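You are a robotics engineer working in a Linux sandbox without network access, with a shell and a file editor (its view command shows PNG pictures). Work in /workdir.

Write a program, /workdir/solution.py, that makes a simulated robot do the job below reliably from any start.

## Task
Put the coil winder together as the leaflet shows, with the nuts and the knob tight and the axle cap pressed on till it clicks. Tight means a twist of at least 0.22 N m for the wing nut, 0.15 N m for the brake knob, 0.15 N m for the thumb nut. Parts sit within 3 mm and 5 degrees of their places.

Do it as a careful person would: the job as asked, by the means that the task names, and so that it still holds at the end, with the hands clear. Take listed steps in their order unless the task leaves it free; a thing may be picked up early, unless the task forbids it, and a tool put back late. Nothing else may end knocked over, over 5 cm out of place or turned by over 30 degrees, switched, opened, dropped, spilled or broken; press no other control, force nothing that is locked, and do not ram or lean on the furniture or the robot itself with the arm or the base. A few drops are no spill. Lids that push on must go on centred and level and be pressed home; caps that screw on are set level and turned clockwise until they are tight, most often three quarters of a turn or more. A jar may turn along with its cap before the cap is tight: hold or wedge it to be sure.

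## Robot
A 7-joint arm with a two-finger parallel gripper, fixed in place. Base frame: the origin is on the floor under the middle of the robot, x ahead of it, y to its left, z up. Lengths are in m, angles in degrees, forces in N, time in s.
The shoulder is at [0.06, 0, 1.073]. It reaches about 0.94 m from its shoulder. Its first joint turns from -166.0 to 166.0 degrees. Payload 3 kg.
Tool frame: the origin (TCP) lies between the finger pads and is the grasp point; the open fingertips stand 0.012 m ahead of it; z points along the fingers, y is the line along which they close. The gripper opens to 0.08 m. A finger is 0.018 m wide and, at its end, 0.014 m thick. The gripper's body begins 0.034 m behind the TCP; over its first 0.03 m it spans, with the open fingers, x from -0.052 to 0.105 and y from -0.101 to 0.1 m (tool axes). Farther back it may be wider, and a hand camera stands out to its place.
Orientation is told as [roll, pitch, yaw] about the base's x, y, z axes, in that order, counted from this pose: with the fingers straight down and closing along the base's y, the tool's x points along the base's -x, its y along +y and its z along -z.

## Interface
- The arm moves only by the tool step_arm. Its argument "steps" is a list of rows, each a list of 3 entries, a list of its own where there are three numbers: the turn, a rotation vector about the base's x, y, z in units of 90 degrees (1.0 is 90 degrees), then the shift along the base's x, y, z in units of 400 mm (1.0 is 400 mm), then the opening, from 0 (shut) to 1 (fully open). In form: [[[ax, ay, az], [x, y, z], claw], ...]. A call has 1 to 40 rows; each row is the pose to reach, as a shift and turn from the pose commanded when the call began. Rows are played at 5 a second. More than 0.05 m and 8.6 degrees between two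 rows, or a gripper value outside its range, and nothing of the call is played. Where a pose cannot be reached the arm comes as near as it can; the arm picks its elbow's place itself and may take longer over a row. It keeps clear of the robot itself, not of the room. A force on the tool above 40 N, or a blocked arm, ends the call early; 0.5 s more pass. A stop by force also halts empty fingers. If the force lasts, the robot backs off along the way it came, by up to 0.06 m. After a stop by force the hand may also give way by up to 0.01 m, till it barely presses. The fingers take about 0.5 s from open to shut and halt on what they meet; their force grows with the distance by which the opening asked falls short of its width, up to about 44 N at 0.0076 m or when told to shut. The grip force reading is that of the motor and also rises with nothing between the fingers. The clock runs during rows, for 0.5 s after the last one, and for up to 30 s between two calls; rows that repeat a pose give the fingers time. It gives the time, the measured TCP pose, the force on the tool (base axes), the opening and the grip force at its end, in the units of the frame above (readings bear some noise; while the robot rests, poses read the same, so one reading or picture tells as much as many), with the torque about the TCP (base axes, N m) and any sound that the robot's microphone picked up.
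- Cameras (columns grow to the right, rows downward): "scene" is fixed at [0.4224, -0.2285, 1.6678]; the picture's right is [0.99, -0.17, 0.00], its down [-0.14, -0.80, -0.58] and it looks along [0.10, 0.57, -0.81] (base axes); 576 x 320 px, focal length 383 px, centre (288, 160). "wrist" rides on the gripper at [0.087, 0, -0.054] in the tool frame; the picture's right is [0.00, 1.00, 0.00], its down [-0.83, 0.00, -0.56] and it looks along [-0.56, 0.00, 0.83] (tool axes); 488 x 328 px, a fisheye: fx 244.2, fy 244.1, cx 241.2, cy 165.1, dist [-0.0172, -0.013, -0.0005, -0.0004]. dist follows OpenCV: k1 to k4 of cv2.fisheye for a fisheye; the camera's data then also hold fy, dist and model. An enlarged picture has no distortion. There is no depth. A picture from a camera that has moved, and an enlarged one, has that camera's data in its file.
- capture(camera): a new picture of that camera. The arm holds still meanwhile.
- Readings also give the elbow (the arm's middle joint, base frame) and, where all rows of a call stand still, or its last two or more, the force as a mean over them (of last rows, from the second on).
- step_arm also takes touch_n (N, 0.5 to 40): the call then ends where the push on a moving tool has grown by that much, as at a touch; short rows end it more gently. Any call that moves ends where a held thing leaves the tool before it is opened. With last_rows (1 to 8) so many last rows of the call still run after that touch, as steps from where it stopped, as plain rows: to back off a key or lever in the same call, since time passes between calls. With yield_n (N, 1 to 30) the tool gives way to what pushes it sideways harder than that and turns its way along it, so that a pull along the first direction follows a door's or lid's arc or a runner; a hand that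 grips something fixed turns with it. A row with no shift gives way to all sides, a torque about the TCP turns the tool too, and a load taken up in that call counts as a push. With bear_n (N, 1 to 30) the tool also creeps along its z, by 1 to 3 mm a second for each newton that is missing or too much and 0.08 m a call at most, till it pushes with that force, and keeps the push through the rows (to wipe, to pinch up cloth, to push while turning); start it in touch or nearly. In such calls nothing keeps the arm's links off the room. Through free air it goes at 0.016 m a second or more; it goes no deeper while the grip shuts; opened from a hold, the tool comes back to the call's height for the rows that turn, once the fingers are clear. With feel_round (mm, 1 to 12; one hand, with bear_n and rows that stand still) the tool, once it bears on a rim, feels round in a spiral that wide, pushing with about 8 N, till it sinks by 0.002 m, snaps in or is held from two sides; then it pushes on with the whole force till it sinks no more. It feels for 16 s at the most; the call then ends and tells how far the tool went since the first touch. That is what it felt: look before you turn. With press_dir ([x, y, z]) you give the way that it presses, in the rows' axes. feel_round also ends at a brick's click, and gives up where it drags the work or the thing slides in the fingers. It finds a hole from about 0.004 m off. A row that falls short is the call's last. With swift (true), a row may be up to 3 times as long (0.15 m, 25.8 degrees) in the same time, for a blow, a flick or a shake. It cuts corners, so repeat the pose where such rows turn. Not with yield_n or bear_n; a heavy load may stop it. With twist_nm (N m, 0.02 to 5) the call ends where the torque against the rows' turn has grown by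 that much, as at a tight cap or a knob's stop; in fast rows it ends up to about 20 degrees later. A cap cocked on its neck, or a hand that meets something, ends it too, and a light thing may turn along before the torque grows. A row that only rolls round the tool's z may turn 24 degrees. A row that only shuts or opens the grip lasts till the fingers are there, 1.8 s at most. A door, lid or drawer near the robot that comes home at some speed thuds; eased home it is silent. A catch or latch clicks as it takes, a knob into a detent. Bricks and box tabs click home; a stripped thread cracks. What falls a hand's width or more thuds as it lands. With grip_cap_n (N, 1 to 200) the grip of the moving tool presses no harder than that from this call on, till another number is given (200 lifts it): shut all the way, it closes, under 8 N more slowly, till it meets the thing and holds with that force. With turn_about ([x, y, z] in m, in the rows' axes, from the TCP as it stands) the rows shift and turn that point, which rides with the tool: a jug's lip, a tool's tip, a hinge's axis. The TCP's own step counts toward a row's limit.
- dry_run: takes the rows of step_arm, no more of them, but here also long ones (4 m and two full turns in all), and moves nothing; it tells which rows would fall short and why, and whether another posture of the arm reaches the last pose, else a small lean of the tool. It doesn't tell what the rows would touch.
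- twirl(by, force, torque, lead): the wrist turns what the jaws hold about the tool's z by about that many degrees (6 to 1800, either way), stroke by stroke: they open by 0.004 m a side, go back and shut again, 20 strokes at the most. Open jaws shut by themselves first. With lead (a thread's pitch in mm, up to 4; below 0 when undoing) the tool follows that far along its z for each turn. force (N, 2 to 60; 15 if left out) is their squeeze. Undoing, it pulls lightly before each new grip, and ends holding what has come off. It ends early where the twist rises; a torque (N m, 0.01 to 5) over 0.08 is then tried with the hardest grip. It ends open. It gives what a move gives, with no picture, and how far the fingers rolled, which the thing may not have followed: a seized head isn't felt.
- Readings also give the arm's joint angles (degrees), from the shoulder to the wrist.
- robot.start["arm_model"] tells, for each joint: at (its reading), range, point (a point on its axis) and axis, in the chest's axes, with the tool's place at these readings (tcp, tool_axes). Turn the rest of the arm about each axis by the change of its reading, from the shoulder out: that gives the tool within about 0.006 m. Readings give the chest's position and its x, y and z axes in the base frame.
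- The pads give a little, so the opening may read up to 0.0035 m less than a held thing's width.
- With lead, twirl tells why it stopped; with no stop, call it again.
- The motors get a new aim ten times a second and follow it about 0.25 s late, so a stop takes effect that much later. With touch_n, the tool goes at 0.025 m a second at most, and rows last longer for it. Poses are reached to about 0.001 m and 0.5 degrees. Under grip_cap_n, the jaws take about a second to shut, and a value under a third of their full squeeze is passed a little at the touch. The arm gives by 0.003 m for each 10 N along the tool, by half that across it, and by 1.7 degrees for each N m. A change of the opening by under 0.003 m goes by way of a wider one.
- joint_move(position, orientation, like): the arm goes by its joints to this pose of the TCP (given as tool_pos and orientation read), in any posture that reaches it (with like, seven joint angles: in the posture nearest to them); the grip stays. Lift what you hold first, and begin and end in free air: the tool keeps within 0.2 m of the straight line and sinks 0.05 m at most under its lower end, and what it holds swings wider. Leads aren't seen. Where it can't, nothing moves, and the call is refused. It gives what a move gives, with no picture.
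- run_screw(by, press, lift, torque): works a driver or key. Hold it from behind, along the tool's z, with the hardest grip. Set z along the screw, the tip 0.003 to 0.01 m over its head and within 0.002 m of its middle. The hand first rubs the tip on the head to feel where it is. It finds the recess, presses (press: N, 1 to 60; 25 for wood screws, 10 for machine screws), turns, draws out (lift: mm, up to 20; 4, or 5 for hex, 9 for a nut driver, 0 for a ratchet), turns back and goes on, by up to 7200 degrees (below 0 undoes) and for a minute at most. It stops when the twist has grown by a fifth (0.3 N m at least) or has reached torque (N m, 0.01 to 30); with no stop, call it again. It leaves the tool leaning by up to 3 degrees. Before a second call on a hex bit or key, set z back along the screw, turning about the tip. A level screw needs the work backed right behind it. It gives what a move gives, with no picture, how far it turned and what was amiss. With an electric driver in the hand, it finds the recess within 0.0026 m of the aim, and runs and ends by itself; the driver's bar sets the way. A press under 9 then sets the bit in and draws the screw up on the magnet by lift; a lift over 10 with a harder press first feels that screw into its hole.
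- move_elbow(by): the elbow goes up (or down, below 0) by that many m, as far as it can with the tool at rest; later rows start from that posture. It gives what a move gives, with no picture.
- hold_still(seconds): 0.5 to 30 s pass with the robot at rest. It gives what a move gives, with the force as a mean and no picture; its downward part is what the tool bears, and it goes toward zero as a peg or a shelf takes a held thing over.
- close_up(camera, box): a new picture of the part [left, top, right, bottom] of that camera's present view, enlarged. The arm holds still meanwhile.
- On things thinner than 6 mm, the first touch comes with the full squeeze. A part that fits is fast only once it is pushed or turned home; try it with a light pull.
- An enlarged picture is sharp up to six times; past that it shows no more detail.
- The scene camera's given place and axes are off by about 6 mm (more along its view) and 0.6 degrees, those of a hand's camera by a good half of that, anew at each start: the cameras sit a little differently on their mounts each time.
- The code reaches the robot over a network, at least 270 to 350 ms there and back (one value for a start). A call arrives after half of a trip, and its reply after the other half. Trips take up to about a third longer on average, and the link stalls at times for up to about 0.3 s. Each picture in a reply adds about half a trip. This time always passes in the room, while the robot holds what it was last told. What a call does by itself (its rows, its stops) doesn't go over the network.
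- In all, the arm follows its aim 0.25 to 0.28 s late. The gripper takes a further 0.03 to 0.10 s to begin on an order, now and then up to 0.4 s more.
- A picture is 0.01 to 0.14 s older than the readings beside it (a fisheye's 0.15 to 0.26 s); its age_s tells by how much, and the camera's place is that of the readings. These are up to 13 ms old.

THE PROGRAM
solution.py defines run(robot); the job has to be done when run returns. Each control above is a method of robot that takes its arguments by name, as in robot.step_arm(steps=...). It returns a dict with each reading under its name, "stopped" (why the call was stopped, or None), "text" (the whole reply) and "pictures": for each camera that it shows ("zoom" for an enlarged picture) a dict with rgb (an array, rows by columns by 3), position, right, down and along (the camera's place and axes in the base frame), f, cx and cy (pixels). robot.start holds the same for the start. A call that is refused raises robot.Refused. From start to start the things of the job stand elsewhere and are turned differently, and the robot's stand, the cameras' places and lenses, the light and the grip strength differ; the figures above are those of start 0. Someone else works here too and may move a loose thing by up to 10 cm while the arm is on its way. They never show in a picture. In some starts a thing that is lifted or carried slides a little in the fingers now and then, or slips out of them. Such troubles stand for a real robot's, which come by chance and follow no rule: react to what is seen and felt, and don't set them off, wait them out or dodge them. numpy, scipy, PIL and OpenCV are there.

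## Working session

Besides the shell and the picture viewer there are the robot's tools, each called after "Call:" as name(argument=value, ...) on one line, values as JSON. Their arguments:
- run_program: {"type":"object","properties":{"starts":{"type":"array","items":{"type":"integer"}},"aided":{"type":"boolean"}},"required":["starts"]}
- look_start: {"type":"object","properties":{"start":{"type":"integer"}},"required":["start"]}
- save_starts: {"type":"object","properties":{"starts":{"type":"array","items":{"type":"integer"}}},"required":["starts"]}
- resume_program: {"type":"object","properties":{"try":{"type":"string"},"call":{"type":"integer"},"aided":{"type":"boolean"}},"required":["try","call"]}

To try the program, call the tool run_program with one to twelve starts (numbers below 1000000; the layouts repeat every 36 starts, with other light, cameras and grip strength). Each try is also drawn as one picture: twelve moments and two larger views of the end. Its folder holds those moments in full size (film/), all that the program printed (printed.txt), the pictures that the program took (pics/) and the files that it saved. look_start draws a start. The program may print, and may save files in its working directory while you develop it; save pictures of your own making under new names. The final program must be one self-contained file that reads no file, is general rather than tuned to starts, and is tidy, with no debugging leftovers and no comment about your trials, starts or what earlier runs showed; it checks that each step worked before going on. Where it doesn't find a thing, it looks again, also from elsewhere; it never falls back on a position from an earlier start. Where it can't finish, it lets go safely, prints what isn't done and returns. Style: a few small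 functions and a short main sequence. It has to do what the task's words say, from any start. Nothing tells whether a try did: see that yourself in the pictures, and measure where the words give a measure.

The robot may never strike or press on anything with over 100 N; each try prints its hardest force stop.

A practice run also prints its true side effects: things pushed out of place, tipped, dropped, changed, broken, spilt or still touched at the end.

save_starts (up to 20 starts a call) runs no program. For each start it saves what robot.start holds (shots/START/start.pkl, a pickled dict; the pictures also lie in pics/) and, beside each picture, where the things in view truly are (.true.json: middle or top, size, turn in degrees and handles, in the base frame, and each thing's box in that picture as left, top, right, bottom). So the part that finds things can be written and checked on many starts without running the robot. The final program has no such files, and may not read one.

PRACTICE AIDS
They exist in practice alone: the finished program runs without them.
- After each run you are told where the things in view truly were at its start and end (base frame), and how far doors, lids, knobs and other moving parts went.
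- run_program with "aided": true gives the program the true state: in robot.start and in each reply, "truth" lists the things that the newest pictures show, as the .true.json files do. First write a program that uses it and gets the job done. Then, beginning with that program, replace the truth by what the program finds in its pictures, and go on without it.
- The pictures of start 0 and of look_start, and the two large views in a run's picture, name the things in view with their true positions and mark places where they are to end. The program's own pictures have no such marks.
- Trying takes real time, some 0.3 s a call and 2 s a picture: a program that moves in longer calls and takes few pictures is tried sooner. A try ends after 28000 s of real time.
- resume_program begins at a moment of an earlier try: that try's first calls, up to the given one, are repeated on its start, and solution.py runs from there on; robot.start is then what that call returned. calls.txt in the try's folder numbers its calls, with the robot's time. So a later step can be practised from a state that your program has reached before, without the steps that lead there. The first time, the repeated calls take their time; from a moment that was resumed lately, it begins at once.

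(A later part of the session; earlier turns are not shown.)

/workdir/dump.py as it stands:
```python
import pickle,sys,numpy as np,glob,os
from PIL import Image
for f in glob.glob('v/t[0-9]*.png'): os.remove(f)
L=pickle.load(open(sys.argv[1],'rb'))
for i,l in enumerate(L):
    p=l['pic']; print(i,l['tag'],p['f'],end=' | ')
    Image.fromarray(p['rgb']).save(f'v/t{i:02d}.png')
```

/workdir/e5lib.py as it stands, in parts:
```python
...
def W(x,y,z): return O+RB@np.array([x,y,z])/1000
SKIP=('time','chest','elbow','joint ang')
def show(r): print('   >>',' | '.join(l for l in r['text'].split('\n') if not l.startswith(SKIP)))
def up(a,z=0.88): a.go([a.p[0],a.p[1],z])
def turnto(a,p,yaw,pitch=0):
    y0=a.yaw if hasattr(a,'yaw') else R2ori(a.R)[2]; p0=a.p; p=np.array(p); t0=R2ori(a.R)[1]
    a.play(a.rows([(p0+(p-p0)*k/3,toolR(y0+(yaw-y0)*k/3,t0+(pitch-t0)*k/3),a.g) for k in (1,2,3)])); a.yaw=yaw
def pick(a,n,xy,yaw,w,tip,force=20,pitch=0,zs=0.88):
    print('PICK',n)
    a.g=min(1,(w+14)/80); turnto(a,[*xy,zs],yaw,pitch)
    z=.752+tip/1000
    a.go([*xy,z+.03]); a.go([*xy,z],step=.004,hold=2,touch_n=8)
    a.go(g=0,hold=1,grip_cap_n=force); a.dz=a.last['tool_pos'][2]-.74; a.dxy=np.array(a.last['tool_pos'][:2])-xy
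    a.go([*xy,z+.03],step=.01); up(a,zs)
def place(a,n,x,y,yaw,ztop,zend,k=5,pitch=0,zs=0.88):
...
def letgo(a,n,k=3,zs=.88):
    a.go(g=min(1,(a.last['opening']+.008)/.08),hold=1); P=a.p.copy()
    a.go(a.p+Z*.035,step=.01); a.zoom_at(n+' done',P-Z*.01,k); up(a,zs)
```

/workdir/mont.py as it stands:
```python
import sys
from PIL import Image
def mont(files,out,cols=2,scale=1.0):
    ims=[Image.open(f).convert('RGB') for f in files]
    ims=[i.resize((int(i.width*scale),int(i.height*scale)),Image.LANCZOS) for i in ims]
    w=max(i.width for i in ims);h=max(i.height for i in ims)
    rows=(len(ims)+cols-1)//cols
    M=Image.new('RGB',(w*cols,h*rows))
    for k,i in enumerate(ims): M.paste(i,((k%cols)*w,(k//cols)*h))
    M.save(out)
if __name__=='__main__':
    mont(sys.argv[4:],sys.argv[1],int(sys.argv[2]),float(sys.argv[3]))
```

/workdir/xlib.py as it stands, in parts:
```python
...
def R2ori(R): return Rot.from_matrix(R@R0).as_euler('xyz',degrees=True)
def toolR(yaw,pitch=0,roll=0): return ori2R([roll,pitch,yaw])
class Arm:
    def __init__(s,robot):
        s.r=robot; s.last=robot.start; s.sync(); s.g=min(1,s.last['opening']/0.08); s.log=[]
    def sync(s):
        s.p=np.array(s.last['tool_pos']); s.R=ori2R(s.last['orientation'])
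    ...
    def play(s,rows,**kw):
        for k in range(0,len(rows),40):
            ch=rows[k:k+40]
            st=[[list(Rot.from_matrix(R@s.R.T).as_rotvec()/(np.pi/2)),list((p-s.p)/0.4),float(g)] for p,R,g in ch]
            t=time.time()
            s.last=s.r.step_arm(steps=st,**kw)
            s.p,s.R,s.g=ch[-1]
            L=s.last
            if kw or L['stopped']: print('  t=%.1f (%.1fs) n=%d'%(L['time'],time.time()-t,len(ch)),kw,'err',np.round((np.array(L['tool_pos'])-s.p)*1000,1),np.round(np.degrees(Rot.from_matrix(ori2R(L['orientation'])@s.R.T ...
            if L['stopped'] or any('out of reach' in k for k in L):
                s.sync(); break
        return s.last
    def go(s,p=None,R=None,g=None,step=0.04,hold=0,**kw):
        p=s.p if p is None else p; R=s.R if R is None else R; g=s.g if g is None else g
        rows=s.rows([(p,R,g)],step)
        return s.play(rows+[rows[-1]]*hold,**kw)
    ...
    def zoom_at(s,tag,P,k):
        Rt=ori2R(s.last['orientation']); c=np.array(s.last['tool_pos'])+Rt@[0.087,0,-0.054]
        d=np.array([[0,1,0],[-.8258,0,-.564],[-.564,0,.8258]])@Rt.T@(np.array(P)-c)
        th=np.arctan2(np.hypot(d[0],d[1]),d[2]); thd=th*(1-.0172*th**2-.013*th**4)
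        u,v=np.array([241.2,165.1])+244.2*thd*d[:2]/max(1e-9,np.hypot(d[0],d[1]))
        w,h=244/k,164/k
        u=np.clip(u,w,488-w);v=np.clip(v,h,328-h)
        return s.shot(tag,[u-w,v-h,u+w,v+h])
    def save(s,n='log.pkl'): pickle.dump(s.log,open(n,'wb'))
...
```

```bash
cd /workdir; d=$(ls -d runs/* | tail -1); cp $d/log.pkl data/e5.pkl; sed 's/stopped in row \([0-9]*\): the force on.*line,/TOUCH \1/; s/pos \[[^]]*\]//' $d/printed.txt | cut -c1-420 | head -52; python3 dump.py data/e5.pkl;  python3 mont.py v/a.png 5 0.7 v/t*.png
```

```text
PICK roller
  t=8.3 (1.6s) n=10 {'touch_n': 8} err [ 0.1 -0.6  0.6] [0.1  0.02 0.1 ]  F [-0.2, 0.3, -0.6] T [0.03, 0.0, -0.02] op 0.0359 0.1 q7 -56.3  {'mean force': [-0.05, 0.01, 0.13]}
  t=10.3 (1.1s) n=2 {'grip_cap_n': 20} err [ 0.1 -0.5  0.7] [0.1  0.02 0.1 ]  F [-0.4, -0.4, 0.8] T [0.0, 0.01, 0.02] op 0.0216 17.2 q7 -56.3  {'mean force': [0.05, 0.02, -0.02]}
PLACE roller
  t=19.0 (1.7s) n=6 {'touch_n': 5} err [-0.4 -0.7 -0.3] [ 0.21  0.21 -0.1 ]  F [0.4, 0.4, -0.1] T [0.0, -0.03, 0.03] op 0.0216 16.8 q7 -101.0  {'mean force': [-0.13, 0.12, -0.2]}
  t=22.1 (1.7s) n=9 {'touch_n': 5} err [-0.1  0.4 -0.4] [ 0.21  0.21 -0.1 ]  F [-0.3, -0.5, -0.4] T [0.03, 0.0, 0.03] op 0.0216 16.8 q7 -101.0  {}
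   bottom at 24.1 top 29.5
PICK roller
  t=33.1 (1.1s) n=10 {'touch_n': 8} err [-0.3 -0.1 -0.1] [-0.1  -0.02 -0.1 ]  F [-0.3, -0.4, 0.5] T [0.0, 0.01, 0.04] op 0.0363 0.1 q7 -82.0  {'mean force': [-0.25, -0.22, -0.14]}
  t=35.1 (1.3s) n=2 {'grip_cap_n': 20} err [-0.3 -0.1 -0.1] [-0.1  -0.02 -0.1 ]  F [-1.0, -0.3, -0.8] T [-0.01, 0.03, 0.01] op 0.0213 17.0 q7 -82.0  {'mean force': [0.03, -0.01, -0.08]}
PLACE roller
  t=39.2 (0.5s) n=9 {} err [ -48.3 -166.5    0.9] [ -0.08  -0.06 -55.  ]  F [-0.5, 0.3, -0.1] T [0.02, -0.07, 0.03] op 0.0 34.0 q7 -70.3 stopped in row 1: the held thing left the tool; the commanded pose is now the measured one {'stopped in row 1': 'the held thing left the tool; the commanded pose is now the measured one'}
  t=43.0 (1.2s) n=6 {'touch_n': 5} err [ 0.6 -0.7  0.1] [ 0.02 -0.1   0.  ]  F [0.8, 0.0, -0.1] T [0.01, 0.03, 0.01] op 0.0 34.5 q7 -65.7  {'mean force': [0.12, -0.17, 0.22]}
  t=46.1 (1.2s) n=9 {'touch_n': 5} err [ 0.  -0.5  0.3] [ 0.02 -0.1   0.  ]  F [0.1, -0.6, 0.9] T [0.02, 0.0, -0.02] op 0.0 34.1 q7 -65.8  {}
   bottom at 24.8 top 29.5
PICK roller
  t=58.3 (1.3s) n=10 {'touch_n': 8} err [ 0.7 -0.7  0.3] [-0.1  -0.02 -0.1 ]  F [-0.5, 0.0, 0.9] T [0.01, 0.02, -0.06] op 0.0362 0.1 q7 -41.8  {'mean force': [0.13, -0.07, -0.41]}
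  t=60.4 (1.2s) n=2 {'grip_cap_n': 20} err [ 0.6 -0.7  0.2] [-0.1  -0.02 -0.1 ]  F [-0.4, 0.2, -0.1] T [0.0, -0.01, 0.01] op 0.0211 16.7 q7 -41.8  {'mean force': [-0.01, 0.03, -0.15]}
PLACE roller
  t=69.6 (1.6s) n=6 {'touch_n': 5} err [ 0.2 -0.8 -0.1] [ 0.07  0.21 -0.1 ]  F [-0.2, -1.1, -0.8] T [-0.01, 0.04, 0.02] op 0.0211 17.1 q7 -103.0  {'mean force': [-0.2, 0.22, -0.41]}
  t=72.7 (1.9s) n=9 {'touch_n': 5} err [ 0.4 -0.3  0.3] [ 0.07  0.21 -0.2 ]  F [-0.2, 0.4, -0.5] T [0.0, 0.02, -0.03] op 0.0208 17.5 q7 -103.1  {}
   bottom at 24.8 top 29.5
PICK roller
  t=84.2 (1.5s) n=10 {'touch_n': 8} err [ 0.4 -0.4  0.1] [ 0.08  0.12 -0.1 ]  F [1.2, 0.1, 0.0] T [-0.02, 0.04, -0.01] op 0.0362 0.0 q7 -92.7  {'mean force': [0.43, 0.0, -0.24]}
  t=86.8 (1.6s) n=2 {'grip_cap_n': 20} err [ 0.4 -0.4  0.2] [ 0.08  0.12 -0.1 ]  F [0.4, -0.6, 0.8] T [0.02, 0.02, -0.02] op 0.0003 34.3 q7 -92.7  {'mean force': [0.07, 0.01, 0.1]}
PLACE roller
  t=96.0 (1.1s) n=6 {'touch_n': 5} err [ 0.9 -0.7  0.7] [ 0.07 -0.07  0.1 ]  F [0.3, 0.4, 0.1] T [-0.01, 0.01, 0.02] op 0.0003 34.5 q7 -100.1  {'mean force': [0.37, 0.16, -0.4]}
  t=99.1 (1.3s) n=9 {'touch_n': 5} err [ 1.  -0.7  0.3] [ 0.07 -0.07  0.1 ]  F [0.2, 0.4, -0.2] T [-0.02, -0.01, 0.0] op 0.0003 33.9 q7 -100.2  {}
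   bottom at 24.8 top 29.5
PICK roller
  t=110.5 (1.9s) n=10 {'touch_n': 8} err [0.9 0.3 0.3] [ 0.13 -0.18 -0.  ]  F [-0.3, -0.4, -0.1] T [0.02, -0.02, -0.01] op 0.036 0.0 q7 -92.6  {'mean force': [0.15, 0.22, -0.26]}
  t=112.5 (1.3s) n=2 {'grip_cap_n': 20} err [0.9 0.4 0.4] [ 0.13 -0.18 -0.  ]  F [0.3, -0.7, 0.3] T [0.0, 0.0, -0.04] op 0.0214 16.2 q7 -92.6  {'mean force': [-0.09, 0.1, 0.03]}
PLACE roller
  t=121.6 (1.3s) n=6 {'touch_n': 5} err [ 1.2 -0.7  0.6] [ 0.   0.  -0.3]  F [-1.1, 0.2, -0.5] T [0.0, -0.03, 0.02] op 0.0214 17.0 q7 -114.6  {'mean force': [0.09, 0.09, -0.47]}
  t=124.5 (1.8s) n=9 {'touch_n': 5} err [ 0.3 -0.6  4.8] [ 0.   0.  -0.3]  F [0.2, 0.0, -0.1] T [-0.02, -0.03, 0.01] op 0.0214 16.8 q7 -114.5 TOUCH 8 as far along as the tool got"}
   bottom at 29.3 top 29.5
  t=128.3 (3.2s) n=2 {'bear_n': 8, 'feel_round': 4} err [ -0.8   1.  -14. ] [ 0.19 -0.31  0.3 ]  F [0.2, 0.7, 0.4] T [-0.01, -0.01, 0.01] op 0.0214 15.9 q7 -114.6 stopped in row 2: it sank and bears again, or is held from two sides; the commanded pose is now the measured one {'mean force': [-0.88, -0.6, 4.53], 'the tool went since the first touch': [-0.0014, 0.0008, -0.0137], 'stopped in row 2': 'it sank and bears ag
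   >> tool_pos: [0.4874, 0.4566, 0.7727] | orientation: [-0.3, 0.2, 155.0] | contact_force: [0.2, 0.7, 0.4] | mean force: [-0.88, -0.6, 4.53] | ft_torque: [-0.01, -0.01, 0.01] | opening: 0.0214 | grip_force: 15.9 | joints allow a turn about the tool's z of: [260.0, -130.0] | the tool went since the first touch: [-0.0014, 0.0008, -0.0137] | stopped in row 2: it sank and bears again, or is held from two sides; the comm
  t=131.2 (2.4s) n=10 {'touch_n': 5} err [0.  0.  0.3] [ 0.19 -0.31  0.1 ]  F [-1.1, 0.9, -0.8] T [0.02, -0.01, -0.03] op 0.0211 16.8 q7 -114.4  {}
   bottom at 24.8
PICK cover
  t=144.5 (1.5s) n=10 {'touch_n': 8} err [ 0.4  0.6 -0.5] [-0.14  0.02 -0.1 ]  F [-0.2, 0.1, 1.0] T [0.01, 0.04, 0.05] op 0.0733 0.0 q7 -51.6  {'mean force': [-0.11, -0.51, 0.38]}
  t=146.1 (1.4s) n=2 {'grip_cap_n': 30} err [ 0.4  0.8 -0.5] [-0.14  0.02 -0.1 ]  F [0.0, 0.4, 0.8] T [0.03, 0.01, 0.02] op 0.0585 27.0 q7 -51.6  {'mean force': [-0.07, -0.17, 0.02]}
PLACE cover
  t=155.8 (1.2s) n=6 {'touch_n': 5} err [ 0.1 -0.  -0.2] [-0.28 -0.14  0.  ]  F [-0.5, 0.1, -0.6] T [-0.01, -0.01, 0.0] op 0.0579 25.6 q7 -18.2  {'mean force': [-0.12, -0.05, -0.5]}
  t=160.7 (2.8s) n=23 {'touch_n': 5} err [0.4 0.2 8.2] [-0.21 -0.07  0.  ]  F [0.1, -0.4, -0.1] T [0.0, 0.02, 0.03] op 0.0579 25.7 q7 -18.6 TOUCH 18 as far along as the tool got"}
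   bottom at 33.2 top 44
PICK thumb
  t=172.1 (1.8s) n=10 {'touch_n': 8} err [-0.9  0.4 -0.5] [-0.14  0.   -0.1 ]  F [0.2, 0.9, -0.2] T [0.01, -0.02, -0.03] op 0.0379 0.0 q7 -28.5  {'mean force': [0.32, 0.23, 0.26]}
  t=174.1 (1.5s) n=2 {'grip_cap_n': 20} err [-0.9  0.3 -0.5] [-0.14  0.   -0.1 ]  F [-0.8, -0.5, 0.1] T [-0.04, -0.05, 0.0] op 0.0222 16.5 q7 -28.4  {'mean force': [0.05, 0.02, 0.02]}
PLACE thumb
  t=182.5 (1.5s) n=6 {'touch_n': 5} err [-0.6  0.1  0.2] [-0.14  0.   -0.1 ]  F [-0.1, 0.6, 0.1] T [-0.04, 0.0, 0.0] op 0.0222 16.8 q7 -21.2  {'mean force': [-0.13, -0.17, -0.32]}
0 roller 1110.6 | 1 roller done 669.9 | 2 roller 1112.0 | 3 roller done 674.0 | 4 roller 1098.2 | 5 roller done 669.9 | 6 roller 1113.4 | 7 roller done 672.9 | 8 roller 1099.5 | 9 roller done 669.9 | 10 cover 357.6 | 11 cover done 404.6 | 12 thumb 1100.9 | 13 tw 864.8 | 14 tw 863.9 | 
```

View /workdir/v/a.png

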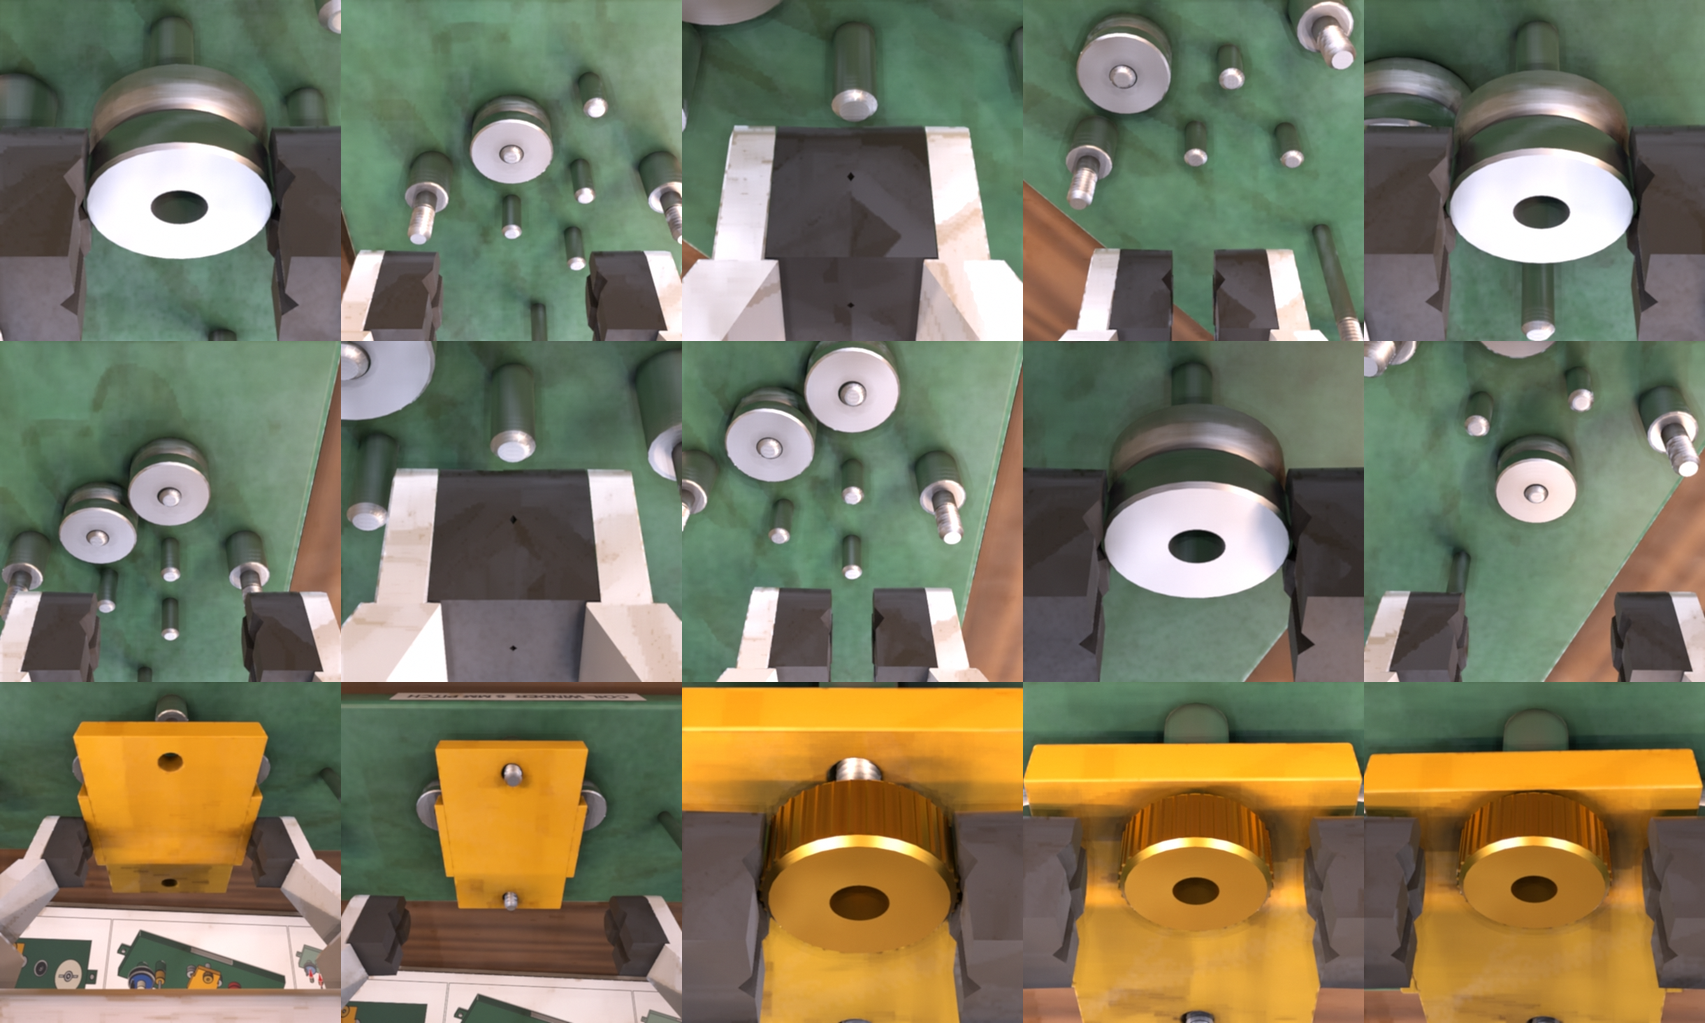

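```bash
cd /workdir; python3 - <<'E'
import re
s=open('xlib.py').read()
a=s.index("            if kw or L['stopped']: print"); b=s.index("\n",a)
s=s[:a]+"""            if kw or L['stopped']: print(' t=%.0f'%L['time'],*kw.items(),'e',np.round((np.array(L['tool_pos'])-s.p)*1000,1),'z',round(L['tool_pos'][2]*1000-740,1),'F',L['contact_force'],'T',L['ft_torque'][2],'op',L['opening'],L['grip_force'],'q7',L['joint angles'][6],(L['stopped'] or '')[:60],[l for l in L['text'].split('\\n') if 'sound' in l or 'reach' in l or 'hear' in l or 'click' in l])"""+s[b:]
s=s.replace("s.last=robot.start;","s.last=robot.start if 'tool_pos' in robot.start else robot.hold_still(seconds=.5);")
open('xlib.py','w').write(s)
s=open('e5lib.py').read()
s=s.replace("SKIP=('time','chest','elbow','joint ang')","SKIP=('chest','elbow','joint','contact','grip')")
open('e5lib.py','w').write(s)
E
cat > e6.py <<'E'
def run(robot):
    a=Arm(robot); t0=time.time()
    try:
        r=robot.twirl(by=1800,force=15,torque=0.25,lead=1.0); show(r); a.last=r; a.sync(); a.g=r['opening']/.08; a.zoom_at('tw',a.p-Z*.01,4); up(a)
        pick(a,'felt',(.427,.325),45,28,1); place(a,'felt',-74,0,45,58.4,44); letgo(a,'felt')
        pick(a,'felt',(.233,.772),77,28,1.5,pitch=-8); place(a,'felt',-74,0,45,58.4,44,pitch=-8); letgo(a,'felt')
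        pick(a,'spring',(.492,.216),45,12,4,10); place(a,'spring',-74,0,45,58.4,40); letgo(a,'spring')
        pick(a,'knob',(.356,.426),45,28,1.5); place(a,'knob',-74,0,45,58.4,50)
        for i in range(2):
            r=robot.twirl(by=1800,force=15,torque=0.25,lead=1.0); show(r); a.last=r; a.sync(); a.g=r['opening']/.08; a.zoom_at('tw',a.p-Z*.01,4)
            if r['fingers rolled']<1790: break
        up(a)
        pick(a,'cork',(.769,.192),20,48,1); place(a,'cork',-137,12,45,81.2,62,3); letgo(a,'cork')
        up(a,.95)
        pick(a,'spool',(.2,.674),160,58,30,30,zs=.95); place(a,'spool',-137,12,45,81.2,20,2,zs=.95); letgo(a,'spool',2)
    finally: a.save()
    print('##',time.time()-t0)
E
cat xlib.py e5lib.py e6.py > solution.py
```

```text
(no output)
```

Call:
resume_program(try="007_start0", call=108, aided=true)

```text
start 0: the program ran to its end; ended at 606 s after 96 calls; force stops 0; side effects: none; picture: runs/008_start0/film.png
truly, at the start (base frame, m): cork disc middle [0.769, 0.192, 0.744], turned -3.0 degrees; wire spool middle [0.2, 0.674, 0.765], turned -158.0 degrees; felt pad middle [0.233, 0.772, 0.744], turned 19.0 degrees; felt pad middle [0.427, 0.325, 0.744], turned -138.0 degrees; steel spring middle [0.492, 0.216, 0.75], turned -8.0 degrees; grooved roller middle [0.31, 0.385, 0.746], turned -55.0 degrees; grooved roller middle [0.467, 0.293, 0.746], turned 13.0 degrees; grooved roller middle [0.233, 0.411, 0.746], turned -159.0 degrees; grooved roller middle [0.661, 0.245, 0.746], turned -80.0 degrees; grooved roller middle [0.546, 0.23, 0.746], turned -166.0 degrees; roller cover middle [0.705, 0.053, 0.744], turned 125.0 degrees; hand wheel middle [0.865, 0.356, 0.762], turned -147.0 degrees; winding mandrel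 middle [0.306, 0.631, 0.81], turned -11.0 degrees; wing nut middle [0.396, 0.747, 0.75], turned 21.0 degrees; brake knob middle [0.356, 0.426, 0.746], turned -101.0 degrees; thumb nut middle [0.304, 0.521, 0.744], turned -91.0 degrees
truly, at the end (base frame, m): wire spool middle [0.428, 0.548, 0.789], turned 87.0 degrees; felt pad middle [0.464, 0.495, 0.768], turned -13.0 degrees; felt pad middle [0.464, 0.495, 0.76], turned -138.0 degrees; steel spring middle [0.464, 0.495, 0.782], turned -8.0 degrees; grooved roller middle [0.477, 0.298, 0.746], turned 17.0 degrees; grooved roller middle [0.53, 0.414, 0.762], turned -124.0 degrees; grooved roller middle [0.621, 0.191, 0.746], turned -71.0 degrees; grooved roller middle [0.488, 0.457, 0.762], turned -108.0 degrees; roller cover middle [0.517, 0.443, 0.773], turned 135.0 degrees; hand wheel middle [0.865, 0.356, 0.762], turned -147.0 degrees; winding mandrel middle [0.306, 0.631, 0.81], turned -11.0 degrees; wing nut middle [0.396, 0.747, 0.75], turned 21.0 degrees; brake knob middle [0.464, 0.495, 0.801], turned -38.0 degrees; thumb nut middle [0.304, 0.521, 0.744], turned -91.0 degrees; thumb nut middle [0.492, 0.419, 0.782], turned 95.0 degrees; axle cap middle [0.244, 0.581, 0.747], turned 104.0 degrees
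K knob
 t=445 ('touch_n', 8) e [-0.7 -0.2  0.5] z 14.0 F [0.4, 0.1, 0.0] T 0.0 op 0.0419 0.2 q7 16.8  []
 t=447 ('grip_cap_n', 20) e [-0.7 -0.3  0.5] z 14.0 F [0.2, 0.4, 0.8] T 0.01 op 0.0271 17.7 q7 16.8  []
PLACE knob
 t=456 ('touch_n', 5) e [-1.5 -0.2  0.3] z 75.7 F [-0.2, -0.2, 0.5] T -0.01 op 0.0271 17.6 q7 10.4  []
 t=458 ('touch_n', 5) e [-0.6 -0.3  7.6] z 71.6 F [-0.3, -0.1, 0.0] T -0.01 op 0.0271 17.4 q7 10.4 stopped in row 6: the force on the tool changed by as much a []
   bottom at 57.6 top 58.4
 t=463 ('bear_n', 8) ('feel_round', 4) e [0. 0. 0.] z 71.6 F [0.3, 0.0, 0.7] T -0.04 op 0.0271 17.6 q7 10.5 stopped in row 2: it sank and bears again, or is held from t []
   >> time: 463.3 | tool_pos: [0.4634, 0.4943, 0.8116] | orientation: [0.0, 0.1, 45.1] | mean force: [0.22, 0.3, 7.81] | ft_torque: [-0.04, 0.01, -0.04] | opening: 0.0271 | the tool went since the first touch: [0.0, 0.0, 0.0] | stopped in row 2: it sank and bears again, or is held from two sides; the commanded pose is now the measured one
 t=465 ('touch_n', 5) e [0.  0.  7.6] z 71.6 F [-0.4, -0.3, 0.2] T -0.01 op 0.0271 17.4 q7 10.5 stopped in row 3: the force on the tool changed by as much a []
   bottom at 57.6
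   >> time: 527.9 | tool_pos: [0.4638, 0.4952, 0.808] | orientation: [-0.4, 0.4, -76.8] | mean force: [-0.22, -0.16, 0.01] | ft_torque: [0.01, 0.0, 0.0] | opening: 0.042 | fingers rolled: 1020.0 | strokes: 7
PICK cork
 t=539 ('touch_n', 8) e [ 0.1 -0.2  0.7] z 13.7 F [0.2, -0.3, 0.1] T -0.02 op 0.0618 0.0 q7 -7.9  []
 t=541 ('grip_cap_n', 20) e [ 0.2 -0.4  1.2] z 14.2 F [0.0, -0.1, -0.3] T -0.02 op 0.0467 17.1 q7 -7.9  []
PLACE cork
 t=553 ('touch_n', 5) e [ 0.7  1.  -0.3] z 98.1 F [0.0, -0.9, -0.2] T 0.0 op 0.0467 17.0 q7 13.5  []
 t=559 ('touch_n', 5) e [0.2 0.3 0.9] z 77.1 F [0.4, -0.2, 0.0] T 0.01 op 0.0467 16.9 q7 13.7  []
   bottom at 62.9 top 81.2
PICK spool
 t=574 ('touch_n', 8) e [0.1 0.7 0.4] z 42.4 F [0.1, -0.3, -0.8] T -0.01 op 0.0717 0.1 q7 -68.0  []
 t=576 ('grip_cap_n', 30) e [0.2 0.7 0.5] z 42.5 F [0.3, -0.5, 0.8] T 0.01 op 0.0565 26.4 q7 -68.0  []
PLACE spool
 t=586 ('touch_n', 5) e [0.4 0.1 1.2] z 127.9 F [0.6, 0.6, -0.9] T 0.02 op 0.0565 25.6 q7 12.7  []
 t=595 ('touch_n', 5) e [0.5 0.5 1.1] z 88.3 F [0.8, -0.1, -2.6] T -0.01 op 0.0565 26.0 q7 13.0  []
 t=601 ('touch_n', 5) e [0.1 0.5 4. ] z 66.5 F [0.3, -1.2, -0.7] T -0.03 op 0.0565 26.4 q7 13.2 stopped in row 24: the force on the tool changed by as much  []
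   bottom at 24.0 top 81.2
## 187.7159206867218
```

```bash
cd /workdir; d=$(ls -d runs/* | tail -1); cp $d/log.pkl data/e6.pkl; cut -c1-520 $d/printed.txt | head -42; python3 dump.py data/e6.pkl;  python3 mont.py v/a.png 5 0.7 v/t*.png
```

```text
   >> time: 352.3 | tool_pos: [0.4922, 0.4187, 0.7905] | orientation: [-0.6, -0.6, -9.7] | mean force: [0.03, -0.03, -0.01] | ft_torque: [-0.03, 0.0, -0.01] | opening: 0.0343 | fingers rolled: 768.0 | strokes: 7 | stopped: the twist at the wrist rose to the torque asked for
PICK felt
 t=361 ('touch_n', 8) e [ 0.   0.4 -0.5] z 12.5 F [-0.6, -0.5, 0.1] T 0.03 op 0.0422 0.1 q7 0.2  []
 t=363 ('grip_cap_n', 20) e [-0.1  0.3 -0.6] z 12.4 F [0.1, -0.1, 0.3] T -0.01 op 0.0271 17.5 q7 0.2  []
PLACE felt
 t=372 ('touch_n', 5) e [-1.  -0.4  0.2] z 74.0 F [-0.6, 0.1, 0.1] T -0.03 op 0.0271 17.7 q7 9.0  []
 t=377 ('touch_n', 5) e [-0.4  0.6  0.3] z 56.7 F [1.3, 1.4, 1.3] T 0.0 op 0.0271 17.3 q7 9.3  []
   bottom at 44.3 top 58.4
PICK felt
 t=389 ('touch_n', 8) e [ 0.  -0.4  0.3] z 13.8 F [0.0, -0.1, 0.9] T 0.05 op 0.0424 0.1 q7 7.0  []
 t=391 ('grip_cap_n', 20) e [-0.2 -0.7  0.6] z 14.1 F [0.7, 0.4, 1.1] T -0.01 op 0.0275 17.6 q7 7.1  []
PLACE felt
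 t=401 ('touch_n', 5) e [ 0.5 -0.2  0.8] z 76.3 F [0.1, -0.1, -0.4] T 0.01 op 0.0275 17.4 q7 11.1  []
 t=406 ('touch_n', 5) e [0.3 0.4 0.8] z 58.9 F [-0.2, 0.8, 0.2] T 0.0 op 0.0275 18.0 q7 11.4  []
   bottom at 44.8 top 58.4
PICK spring
 t=417 ('touch_n', 8) e [-0.5 -0.5  1.1] z 17.1 F [0.4, 0.4, 0.0] T -0.04 op 0.0263 0.1 q7 -17.6  []
 t=420 ('grip_cap_n', 10) e [-0.5 -0.5  1.1] z 17.1 F [-0.2, 1.0, 0.5] T 0.03 op 0.0119 16.8 q7 -17.6  []
PLACE spring
 t=429 ('touch_n', 5) e [-0.2 -0.4 -0.6] z 77.9 F [-0.9, -0.4, 0.3] T 0.02 op 0.0119 16.0 q7 10.4  []
 t=434 ('touch_n', 5) e [-0.3  0.1 -0.6] z 56.5 F [-0.3, -0.7, -0.9] T -0.02 op 0.0119 16.5 q7 10.8  []
   bottom at 39.4 top 58.4
PICK knob
 t=445 ('touch_n', 8) e [-0.7 -0.2  0.5] z 14.0 F [0.4, 0.1, 0.0] T 0.0 op 0.0419 0.2 q7 16.8  []
 t=447 ('grip_cap_n', 20) e [-0.7 -0.3  0.5] z 14.0 F [0.2, 0.4, 0.8] T 0.01 op 0.0271 17.7 q7 16.8  []
PLACE knob
 t=456 ('touch_n', 5) e [-1.5 -0.2  0.3] z 75.7 F [-0.2, -0.2, 0.5] T -0.01 op 0.0271 17.6 q7 10.4  []
 t=458 ('touch_n', 5) e [-0.6 -0.3  7.6] z 71.6 F [-0.3, -0.1, 0.0] T -0.01 op 0.0271 17.4 q7 10.4 stopped in row 6: the force on the tool changed by as much a []
   bottom at 57.6 top 58.4
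 t=463 ('bear_n', 8) ('feel_round', 4) e [0. 0. 0.] z 71.6 F [0.3, 0.0, 0.7] T -0.04 op 0.0271 17.6 q7 10.5 stopped in row 2: it sank and bears again, or is held from t []
   >> time: 463.3 | tool_pos: [0.4634, 0.4943, 0.8116] | orientation: [0.0, 0.1, 45.1] | mean force: [0.22, 0.3, 7.81] | ft_torque: [-0.04, 0.01, -0.04] | opening: 0.0271 | the tool went since the first touch: [0.0, 0.0, 0.0] | stopped in row 2: it sank and bears again, or is held from two sides; the commanded pose is now the measured one
 t=465 ('touch_n', 5) e [0.  0.  7.6] z 71.6 F [-0.4, -0.3, 0.2] T -0.01 op 0.0271 17.4 q7 10.5 stopped in row 3: the force on the tool changed by as much a []
   bottom at 57.6
   >> time: 527.9 | tool_pos: [0.4638, 0.4952, 0.808] | orientation: [-0.4, 0.4, -76.8] | mean force: [-0.22, -0.16, 0.01] | ft_torque: [0.01, 0.0, 0.0] | opening: 0.042 | fingers rolled: 1020.0 | strokes: 7
PICK cork
 t=539 ('touch_n', 8) e [ 0.1 -0.2  0.7] z 13.7 F [0.2, -0.3, 0.1] T -0.02 op 0.0618 0.0 q7 -7.9  []
 t=541 ('grip_cap_n', 20) e [ 0.2 -0.4  1.2] z 14.2 F [0.0, -0.1, -0.3] T -0.02 op 0.0467 17.1 q7 -7.9  []
PLACE cork
 t=553 ('touch_n', 5) e [ 0.7  1.  -0.3] z 98.1 F [0.0, -0.9, -0.2] T 0.0 op 0.0467 17.0 q7 13.5  []
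 t=559 ('touch_n', 5) e [0.2 0.3 0.9] z 77.1 F [0.4, -0.2, 0.0] T 0.01 op 0.0467 16.9 q7 13.7  []
   bottom at 62.9 top 81.2
PICK spool
0 tw 864.8 | 1 felt 1098.2 | 2 felt done 668.4 | 3 felt 1117.6 | 4 felt done 674.5 | 5 spring 1107.8 | 6 spring done 671.9 | 7 knob 1099.5 | 8 tw 864.8 | 9 cork 617.0 | 10 cork done 677.6 | 11 spool 358.8 | 12 spool done 404.1 | 
```

View /workdir/v/a.png

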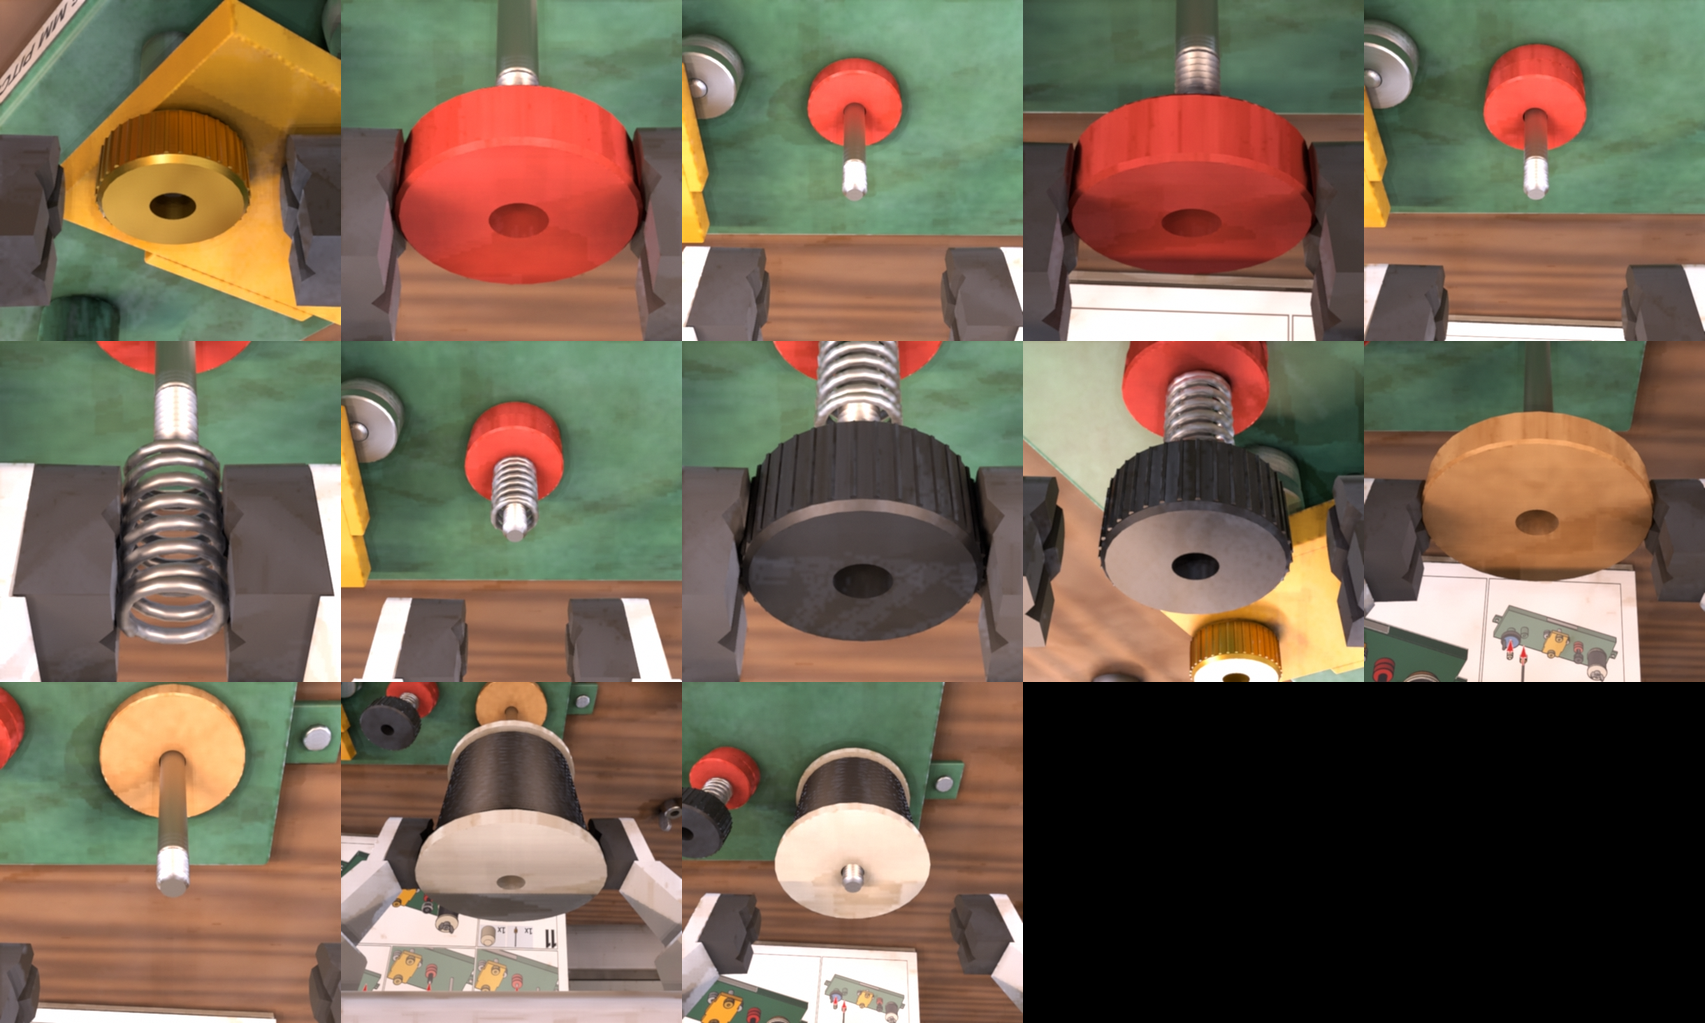

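```bash
cd /workdir; tail -2 runs/008_start0/calls.txt; cat >> e5lib.py <<'E'
def screw(a,x,y,y0,stroke,pitch,wopen,force,n=14):
    for i in range(n):
        p=a.p.copy(); k=int(np.ceil(stroke/20))
        r=a.play([(p-Z*pitch/1000*stroke/360*j/k,toolR(y0-stroke*j/k),0) for j in range(1,k+1)],twist_nm=0.12,bear_n=3)
        if r['stopped']: break
        a.p=np.array([a.p[0],a.p[1],r['tool_pos'][2]]); p=a.p; g=wopen/80
        a.play([(p,a.R,g)]+[(p,toolR(y0-stroke*(k-j)/k),g) for j in range(1,k+1)]+[(p,toolR(y0),g)]*2+[(p,toolR(y0),0)],grip_cap_n=force)
    show(r)
    a.go(hold=2,grip_cap_n=200)
    for t in (0.2,0.3,0.45,0.6,0.9):
        y=R2ori(a.R)[2]; p=a.p
        r=a.play([(p,toolR(y-j*1.0),0) for j in range(1,31)],twist_nm=t); print('     yaw',y,r['orientation'])
    a.yaw=R2ori(a.R)[2]
E
cat > e7.py <<'E'
def run(robot):
    a=Arm(robot); t0=time.time()
    try:
        up(a,.9)
        pick(a,'thumb',(.304,.521),80,23,1.5,zs=.9); place(a,'thumb',0,34,225,44,36)
        screw(a,0,34,225,280,1,31,15); letgo(a,'thumb')
        pick(a,'wing',(.396,.747),21,18,2,zs=.9,pitch=-15)
        turnto(a,W(0,-130,160),45,-15); a.go(W(0,-130,10)+Z*a.dz); a.go(W(0,-130,-3)+Z*a.dz,step=.002,touch_n=4); xy=np.array(a.last['tool_pos'][:2]); letgo(a,'wing')
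        pick(a,'wing',xy,45,18,2); place(a,'wing',-137,12,135,81.2,70)
        screw(a,-137,12,135,180,1.25,52,25); a.go(g=.65);letgo(a,'wing')
    finally: a.save()
    print('##',time.time()-t0)
E
cat xlib.py e5lib.py e7.py > solution.py
```

```text
203 604.3 s close_up
204 605.5 s step_arm
```

Call:
resume_program(try="008_start0", call=204, aided=true)

```text
start 0: the program ran to its end; ended at 854 s after 77 calls; force stops 0; side effects: none; picture: runs/009_start0/film.png
truly, at the start (base frame, m): cork disc middle [0.769, 0.192, 0.744], turned -3.0 degrees; wire spool middle [0.2, 0.674, 0.765], turned -158.0 degrees; felt pad middle [0.233, 0.772, 0.744], turned 19.0 degrees; felt pad middle [0.427, 0.325, 0.744], turned -138.0 degrees; steel spring middle [0.492, 0.216, 0.75], turned -8.0 degrees; grooved roller middle [0.31, 0.385, 0.746], turned -55.0 degrees; grooved roller middle [0.467, 0.293, 0.746], turned 13.0 degrees; grooved roller middle [0.233, 0.411, 0.746], turned -159.0 degrees; grooved roller middle [0.661, 0.245, 0.746], turned -80.0 degrees; grooved roller middle [0.546, 0.23, 0.746], turned -166.0 degrees; roller cover middle [0.705, 0.053, 0.744], turned 125.0 degrees; hand wheel middle [0.865, 0.356, 0.762], turned -147.0 degrees; winding mandrel middle [0.306, 0.631, 0.81], turned -11.0 degrees; wing nut middle [0.396, 0.747, 0.75], turned 21.0 degrees; brake knob middle [0.356, 0.426, 0.746], turned -101.0 degrees; thumb nut middle [0.304, 0.521, 0.744], turned -91.0 degrees
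truly, at the end (base frame, m): wire spool middle [0.428, 0.548, 0.789], turned 73.0 degrees; felt pad middle [0.464, 0.495, 0.768], turned -13.0 degrees; steel spring middle [0.464, 0.495, 0.782], turned -8.0 degrees; grooved roller middle [0.477, 0.298, 0.746], turned 17.0 degrees; grooved roller middle [0.53, 0.414, 0.762], turned -124.0 degrees; grooved roller middle [0.621, 0.191, 0.746], turned -71.0 degrees; grooved roller middle [0.488, 0.457, 0.762], turned -108.0 degrees; roller cover middle [0.517, 0.443, 0.773], turned 135.0 degrees; hand wheel middle [0.865, 0.356, 0.762], turned -147.0 degrees; winding mandrel middle [0.306, 0.631, 0.81], turned -11.0 degrees; wing nut middle [0.428, 0.548, 0.827], turned -13.0 degrees; brake knob middle [0.464, 0.495, 0.801], turned -38.0 degrees; thumb nut middle [0.54, 0.467, 0.784], turned 5.0 degrees; thumb nut middle [0.492, 0.419, 0.782], turned 95.0 degrees; axle cap middle [0.244, 0.581, 0.747], turned 104.0 degrees; wooden block middle [0.306, 0.631, 0.753], turned -11.0 degrees
 the commanded pose is now the measured one
 t=773 ('touch_n', 5) e [0.  0.  8.9] z 93.3 F [-0.7, 0.1, 0.2] T -0.03 op 0.0177 17.1 q7 -67.9 stopped in row 4: the force on the tool changed by as much a []
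   bottom at 78.9
 t=776 ('twist_nm', 0.12) ('bear_n', 3) e [-0.5  0.6 -0.3] z 92.4 F [1.1, 2.5, 1.8] T -0.01 op 0.017 21.2 q7 92.9  []
 t=782 ('grip_cap_n', 25) e [-0.6  0.7 -0.2] z 92.2 F [1.3, 3.2, 0.5] T -0.05 op 0.017 25.8 q7 -68.0  []
 t=785 ('twist_nm', 0.12) ('bear_n', 3) e [ 0.1  0.2 -0.3] z 91.5 F [1.1, -1.1, 2.6] T -0.02 op 0.0169 25.6 q7 93.5  []
 t=790 ('grip_cap_n', 25) e [-0.8  0.8 -2.1] z 89.4 F [0.2, 2.4, 0.2] T 0.02 op 0.0169 21.5 q7 -67.1  []
 t=793 ('twist_nm', 0.12) ('bear_n', 3) e [ 0.1  0.2 -2.2] z 88.7 F [2.4, -1.1, 2.1] T 0.03 op 0.0169 21.7 q7 94.2  []
 t=798 ('grip_cap_n', 25) e [ 0.3  0.2 -1.7] z 87.0 F [2.7, -0.1, -0.1] T 0.03 op 0.0169 21.6 q7 -66.2  []
 t=801 ('twist_nm', 0.12) ('bear_n', 3) e [-0.6  0.9 -1.8] z 86.3 F [1.1, 2.0, 1.3] T 0.04 op 0.0169 21.7 q7 95.2  []
 t=806 ('grip_cap_n', 25) e [-0.5  0.8 -0.2] z 86.1 F [1.2, 1.9, 2.8] T -0.07 op 0.0169 22.0 q7 -64.9  []
 t=808 ('twist_nm', 0.12) ('bear_n', 3) e [-0.3  0.9  0.4] z 86.1 F [-1.0, 1.7, 0.9] T 0.11 op 0.0169 21.8 q7 -34.4 stopped in row 3: the torque grew by the amount asked; the c []
   >> time: 808.0 | tool_pos: [0.4277, 0.5484, 0.8261] | orientation: [0.0, 0.0, 101.2] | ft_torque: [0.01, 0.02, 0.11] | opening: 0.0169 | stopped in row 3: the torque grew by the amount asked; the commanded pose is now the measured one
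 t=810 ('grip_cap_n', 200) e [0. 0. 0.] z 86.1 F [0.3, -0.2, 0.4] T -0.01 op 0.0172 43.8 q7 -34.4  []
 t=818 ('twist_nm', 0.2) e [0.2 0.  0. ] z 86.1 F [-0.1, 0.8, 0.0] T 0.05 op 0.0171 43.9 q7 -16.4 stopped in row 21: the torque grew by the amount asked; the  []
     yaw 101.2 [0.0, 0.0, 81.1]
 t=826 ('twist_nm', 0.3) e [ 0.  -0.1 -0.1] z 86.0 F [0.4, -0.1, 0.1] T -0.18 op 0.0171 44.0 q7 2.0 stopped in row 23: the torque grew by the amount asked; the  []
     yaw 81.1 [0.0, 0.0, 60.5]
 t=834 ('twist_nm', 0.45) e [ 0.1 -0.2  0. ] z 86.0 F [2.3, 1.1, -1.7] T 0.24 op 0.0171 43.7 q7 27.8  []
     yaw 60.500000000000014 [0.0, 0.0, 31.6]
 t=841 ('twist_nm', 0.6) e [ 0.2 -0.4  0. ] z 86.0 F [0.4, -1.1, 2.3] T 0.24 op 0.0171 44.3 q7 54.6  []
     yaw 30.500000000000018 [0.0, 0.0, 1.5]
 t=848 ('twist_nm', 0.9) e [ 0.3 -0.4  0.2] z 86.2 F [0.4, -0.1, 1.3] T 0.21 op 0.0171 44.2 q7 81.3  []
     yaw 0.5000000000000178 [0.0, -0.1, -28.4]
## 418.61835074424744
```

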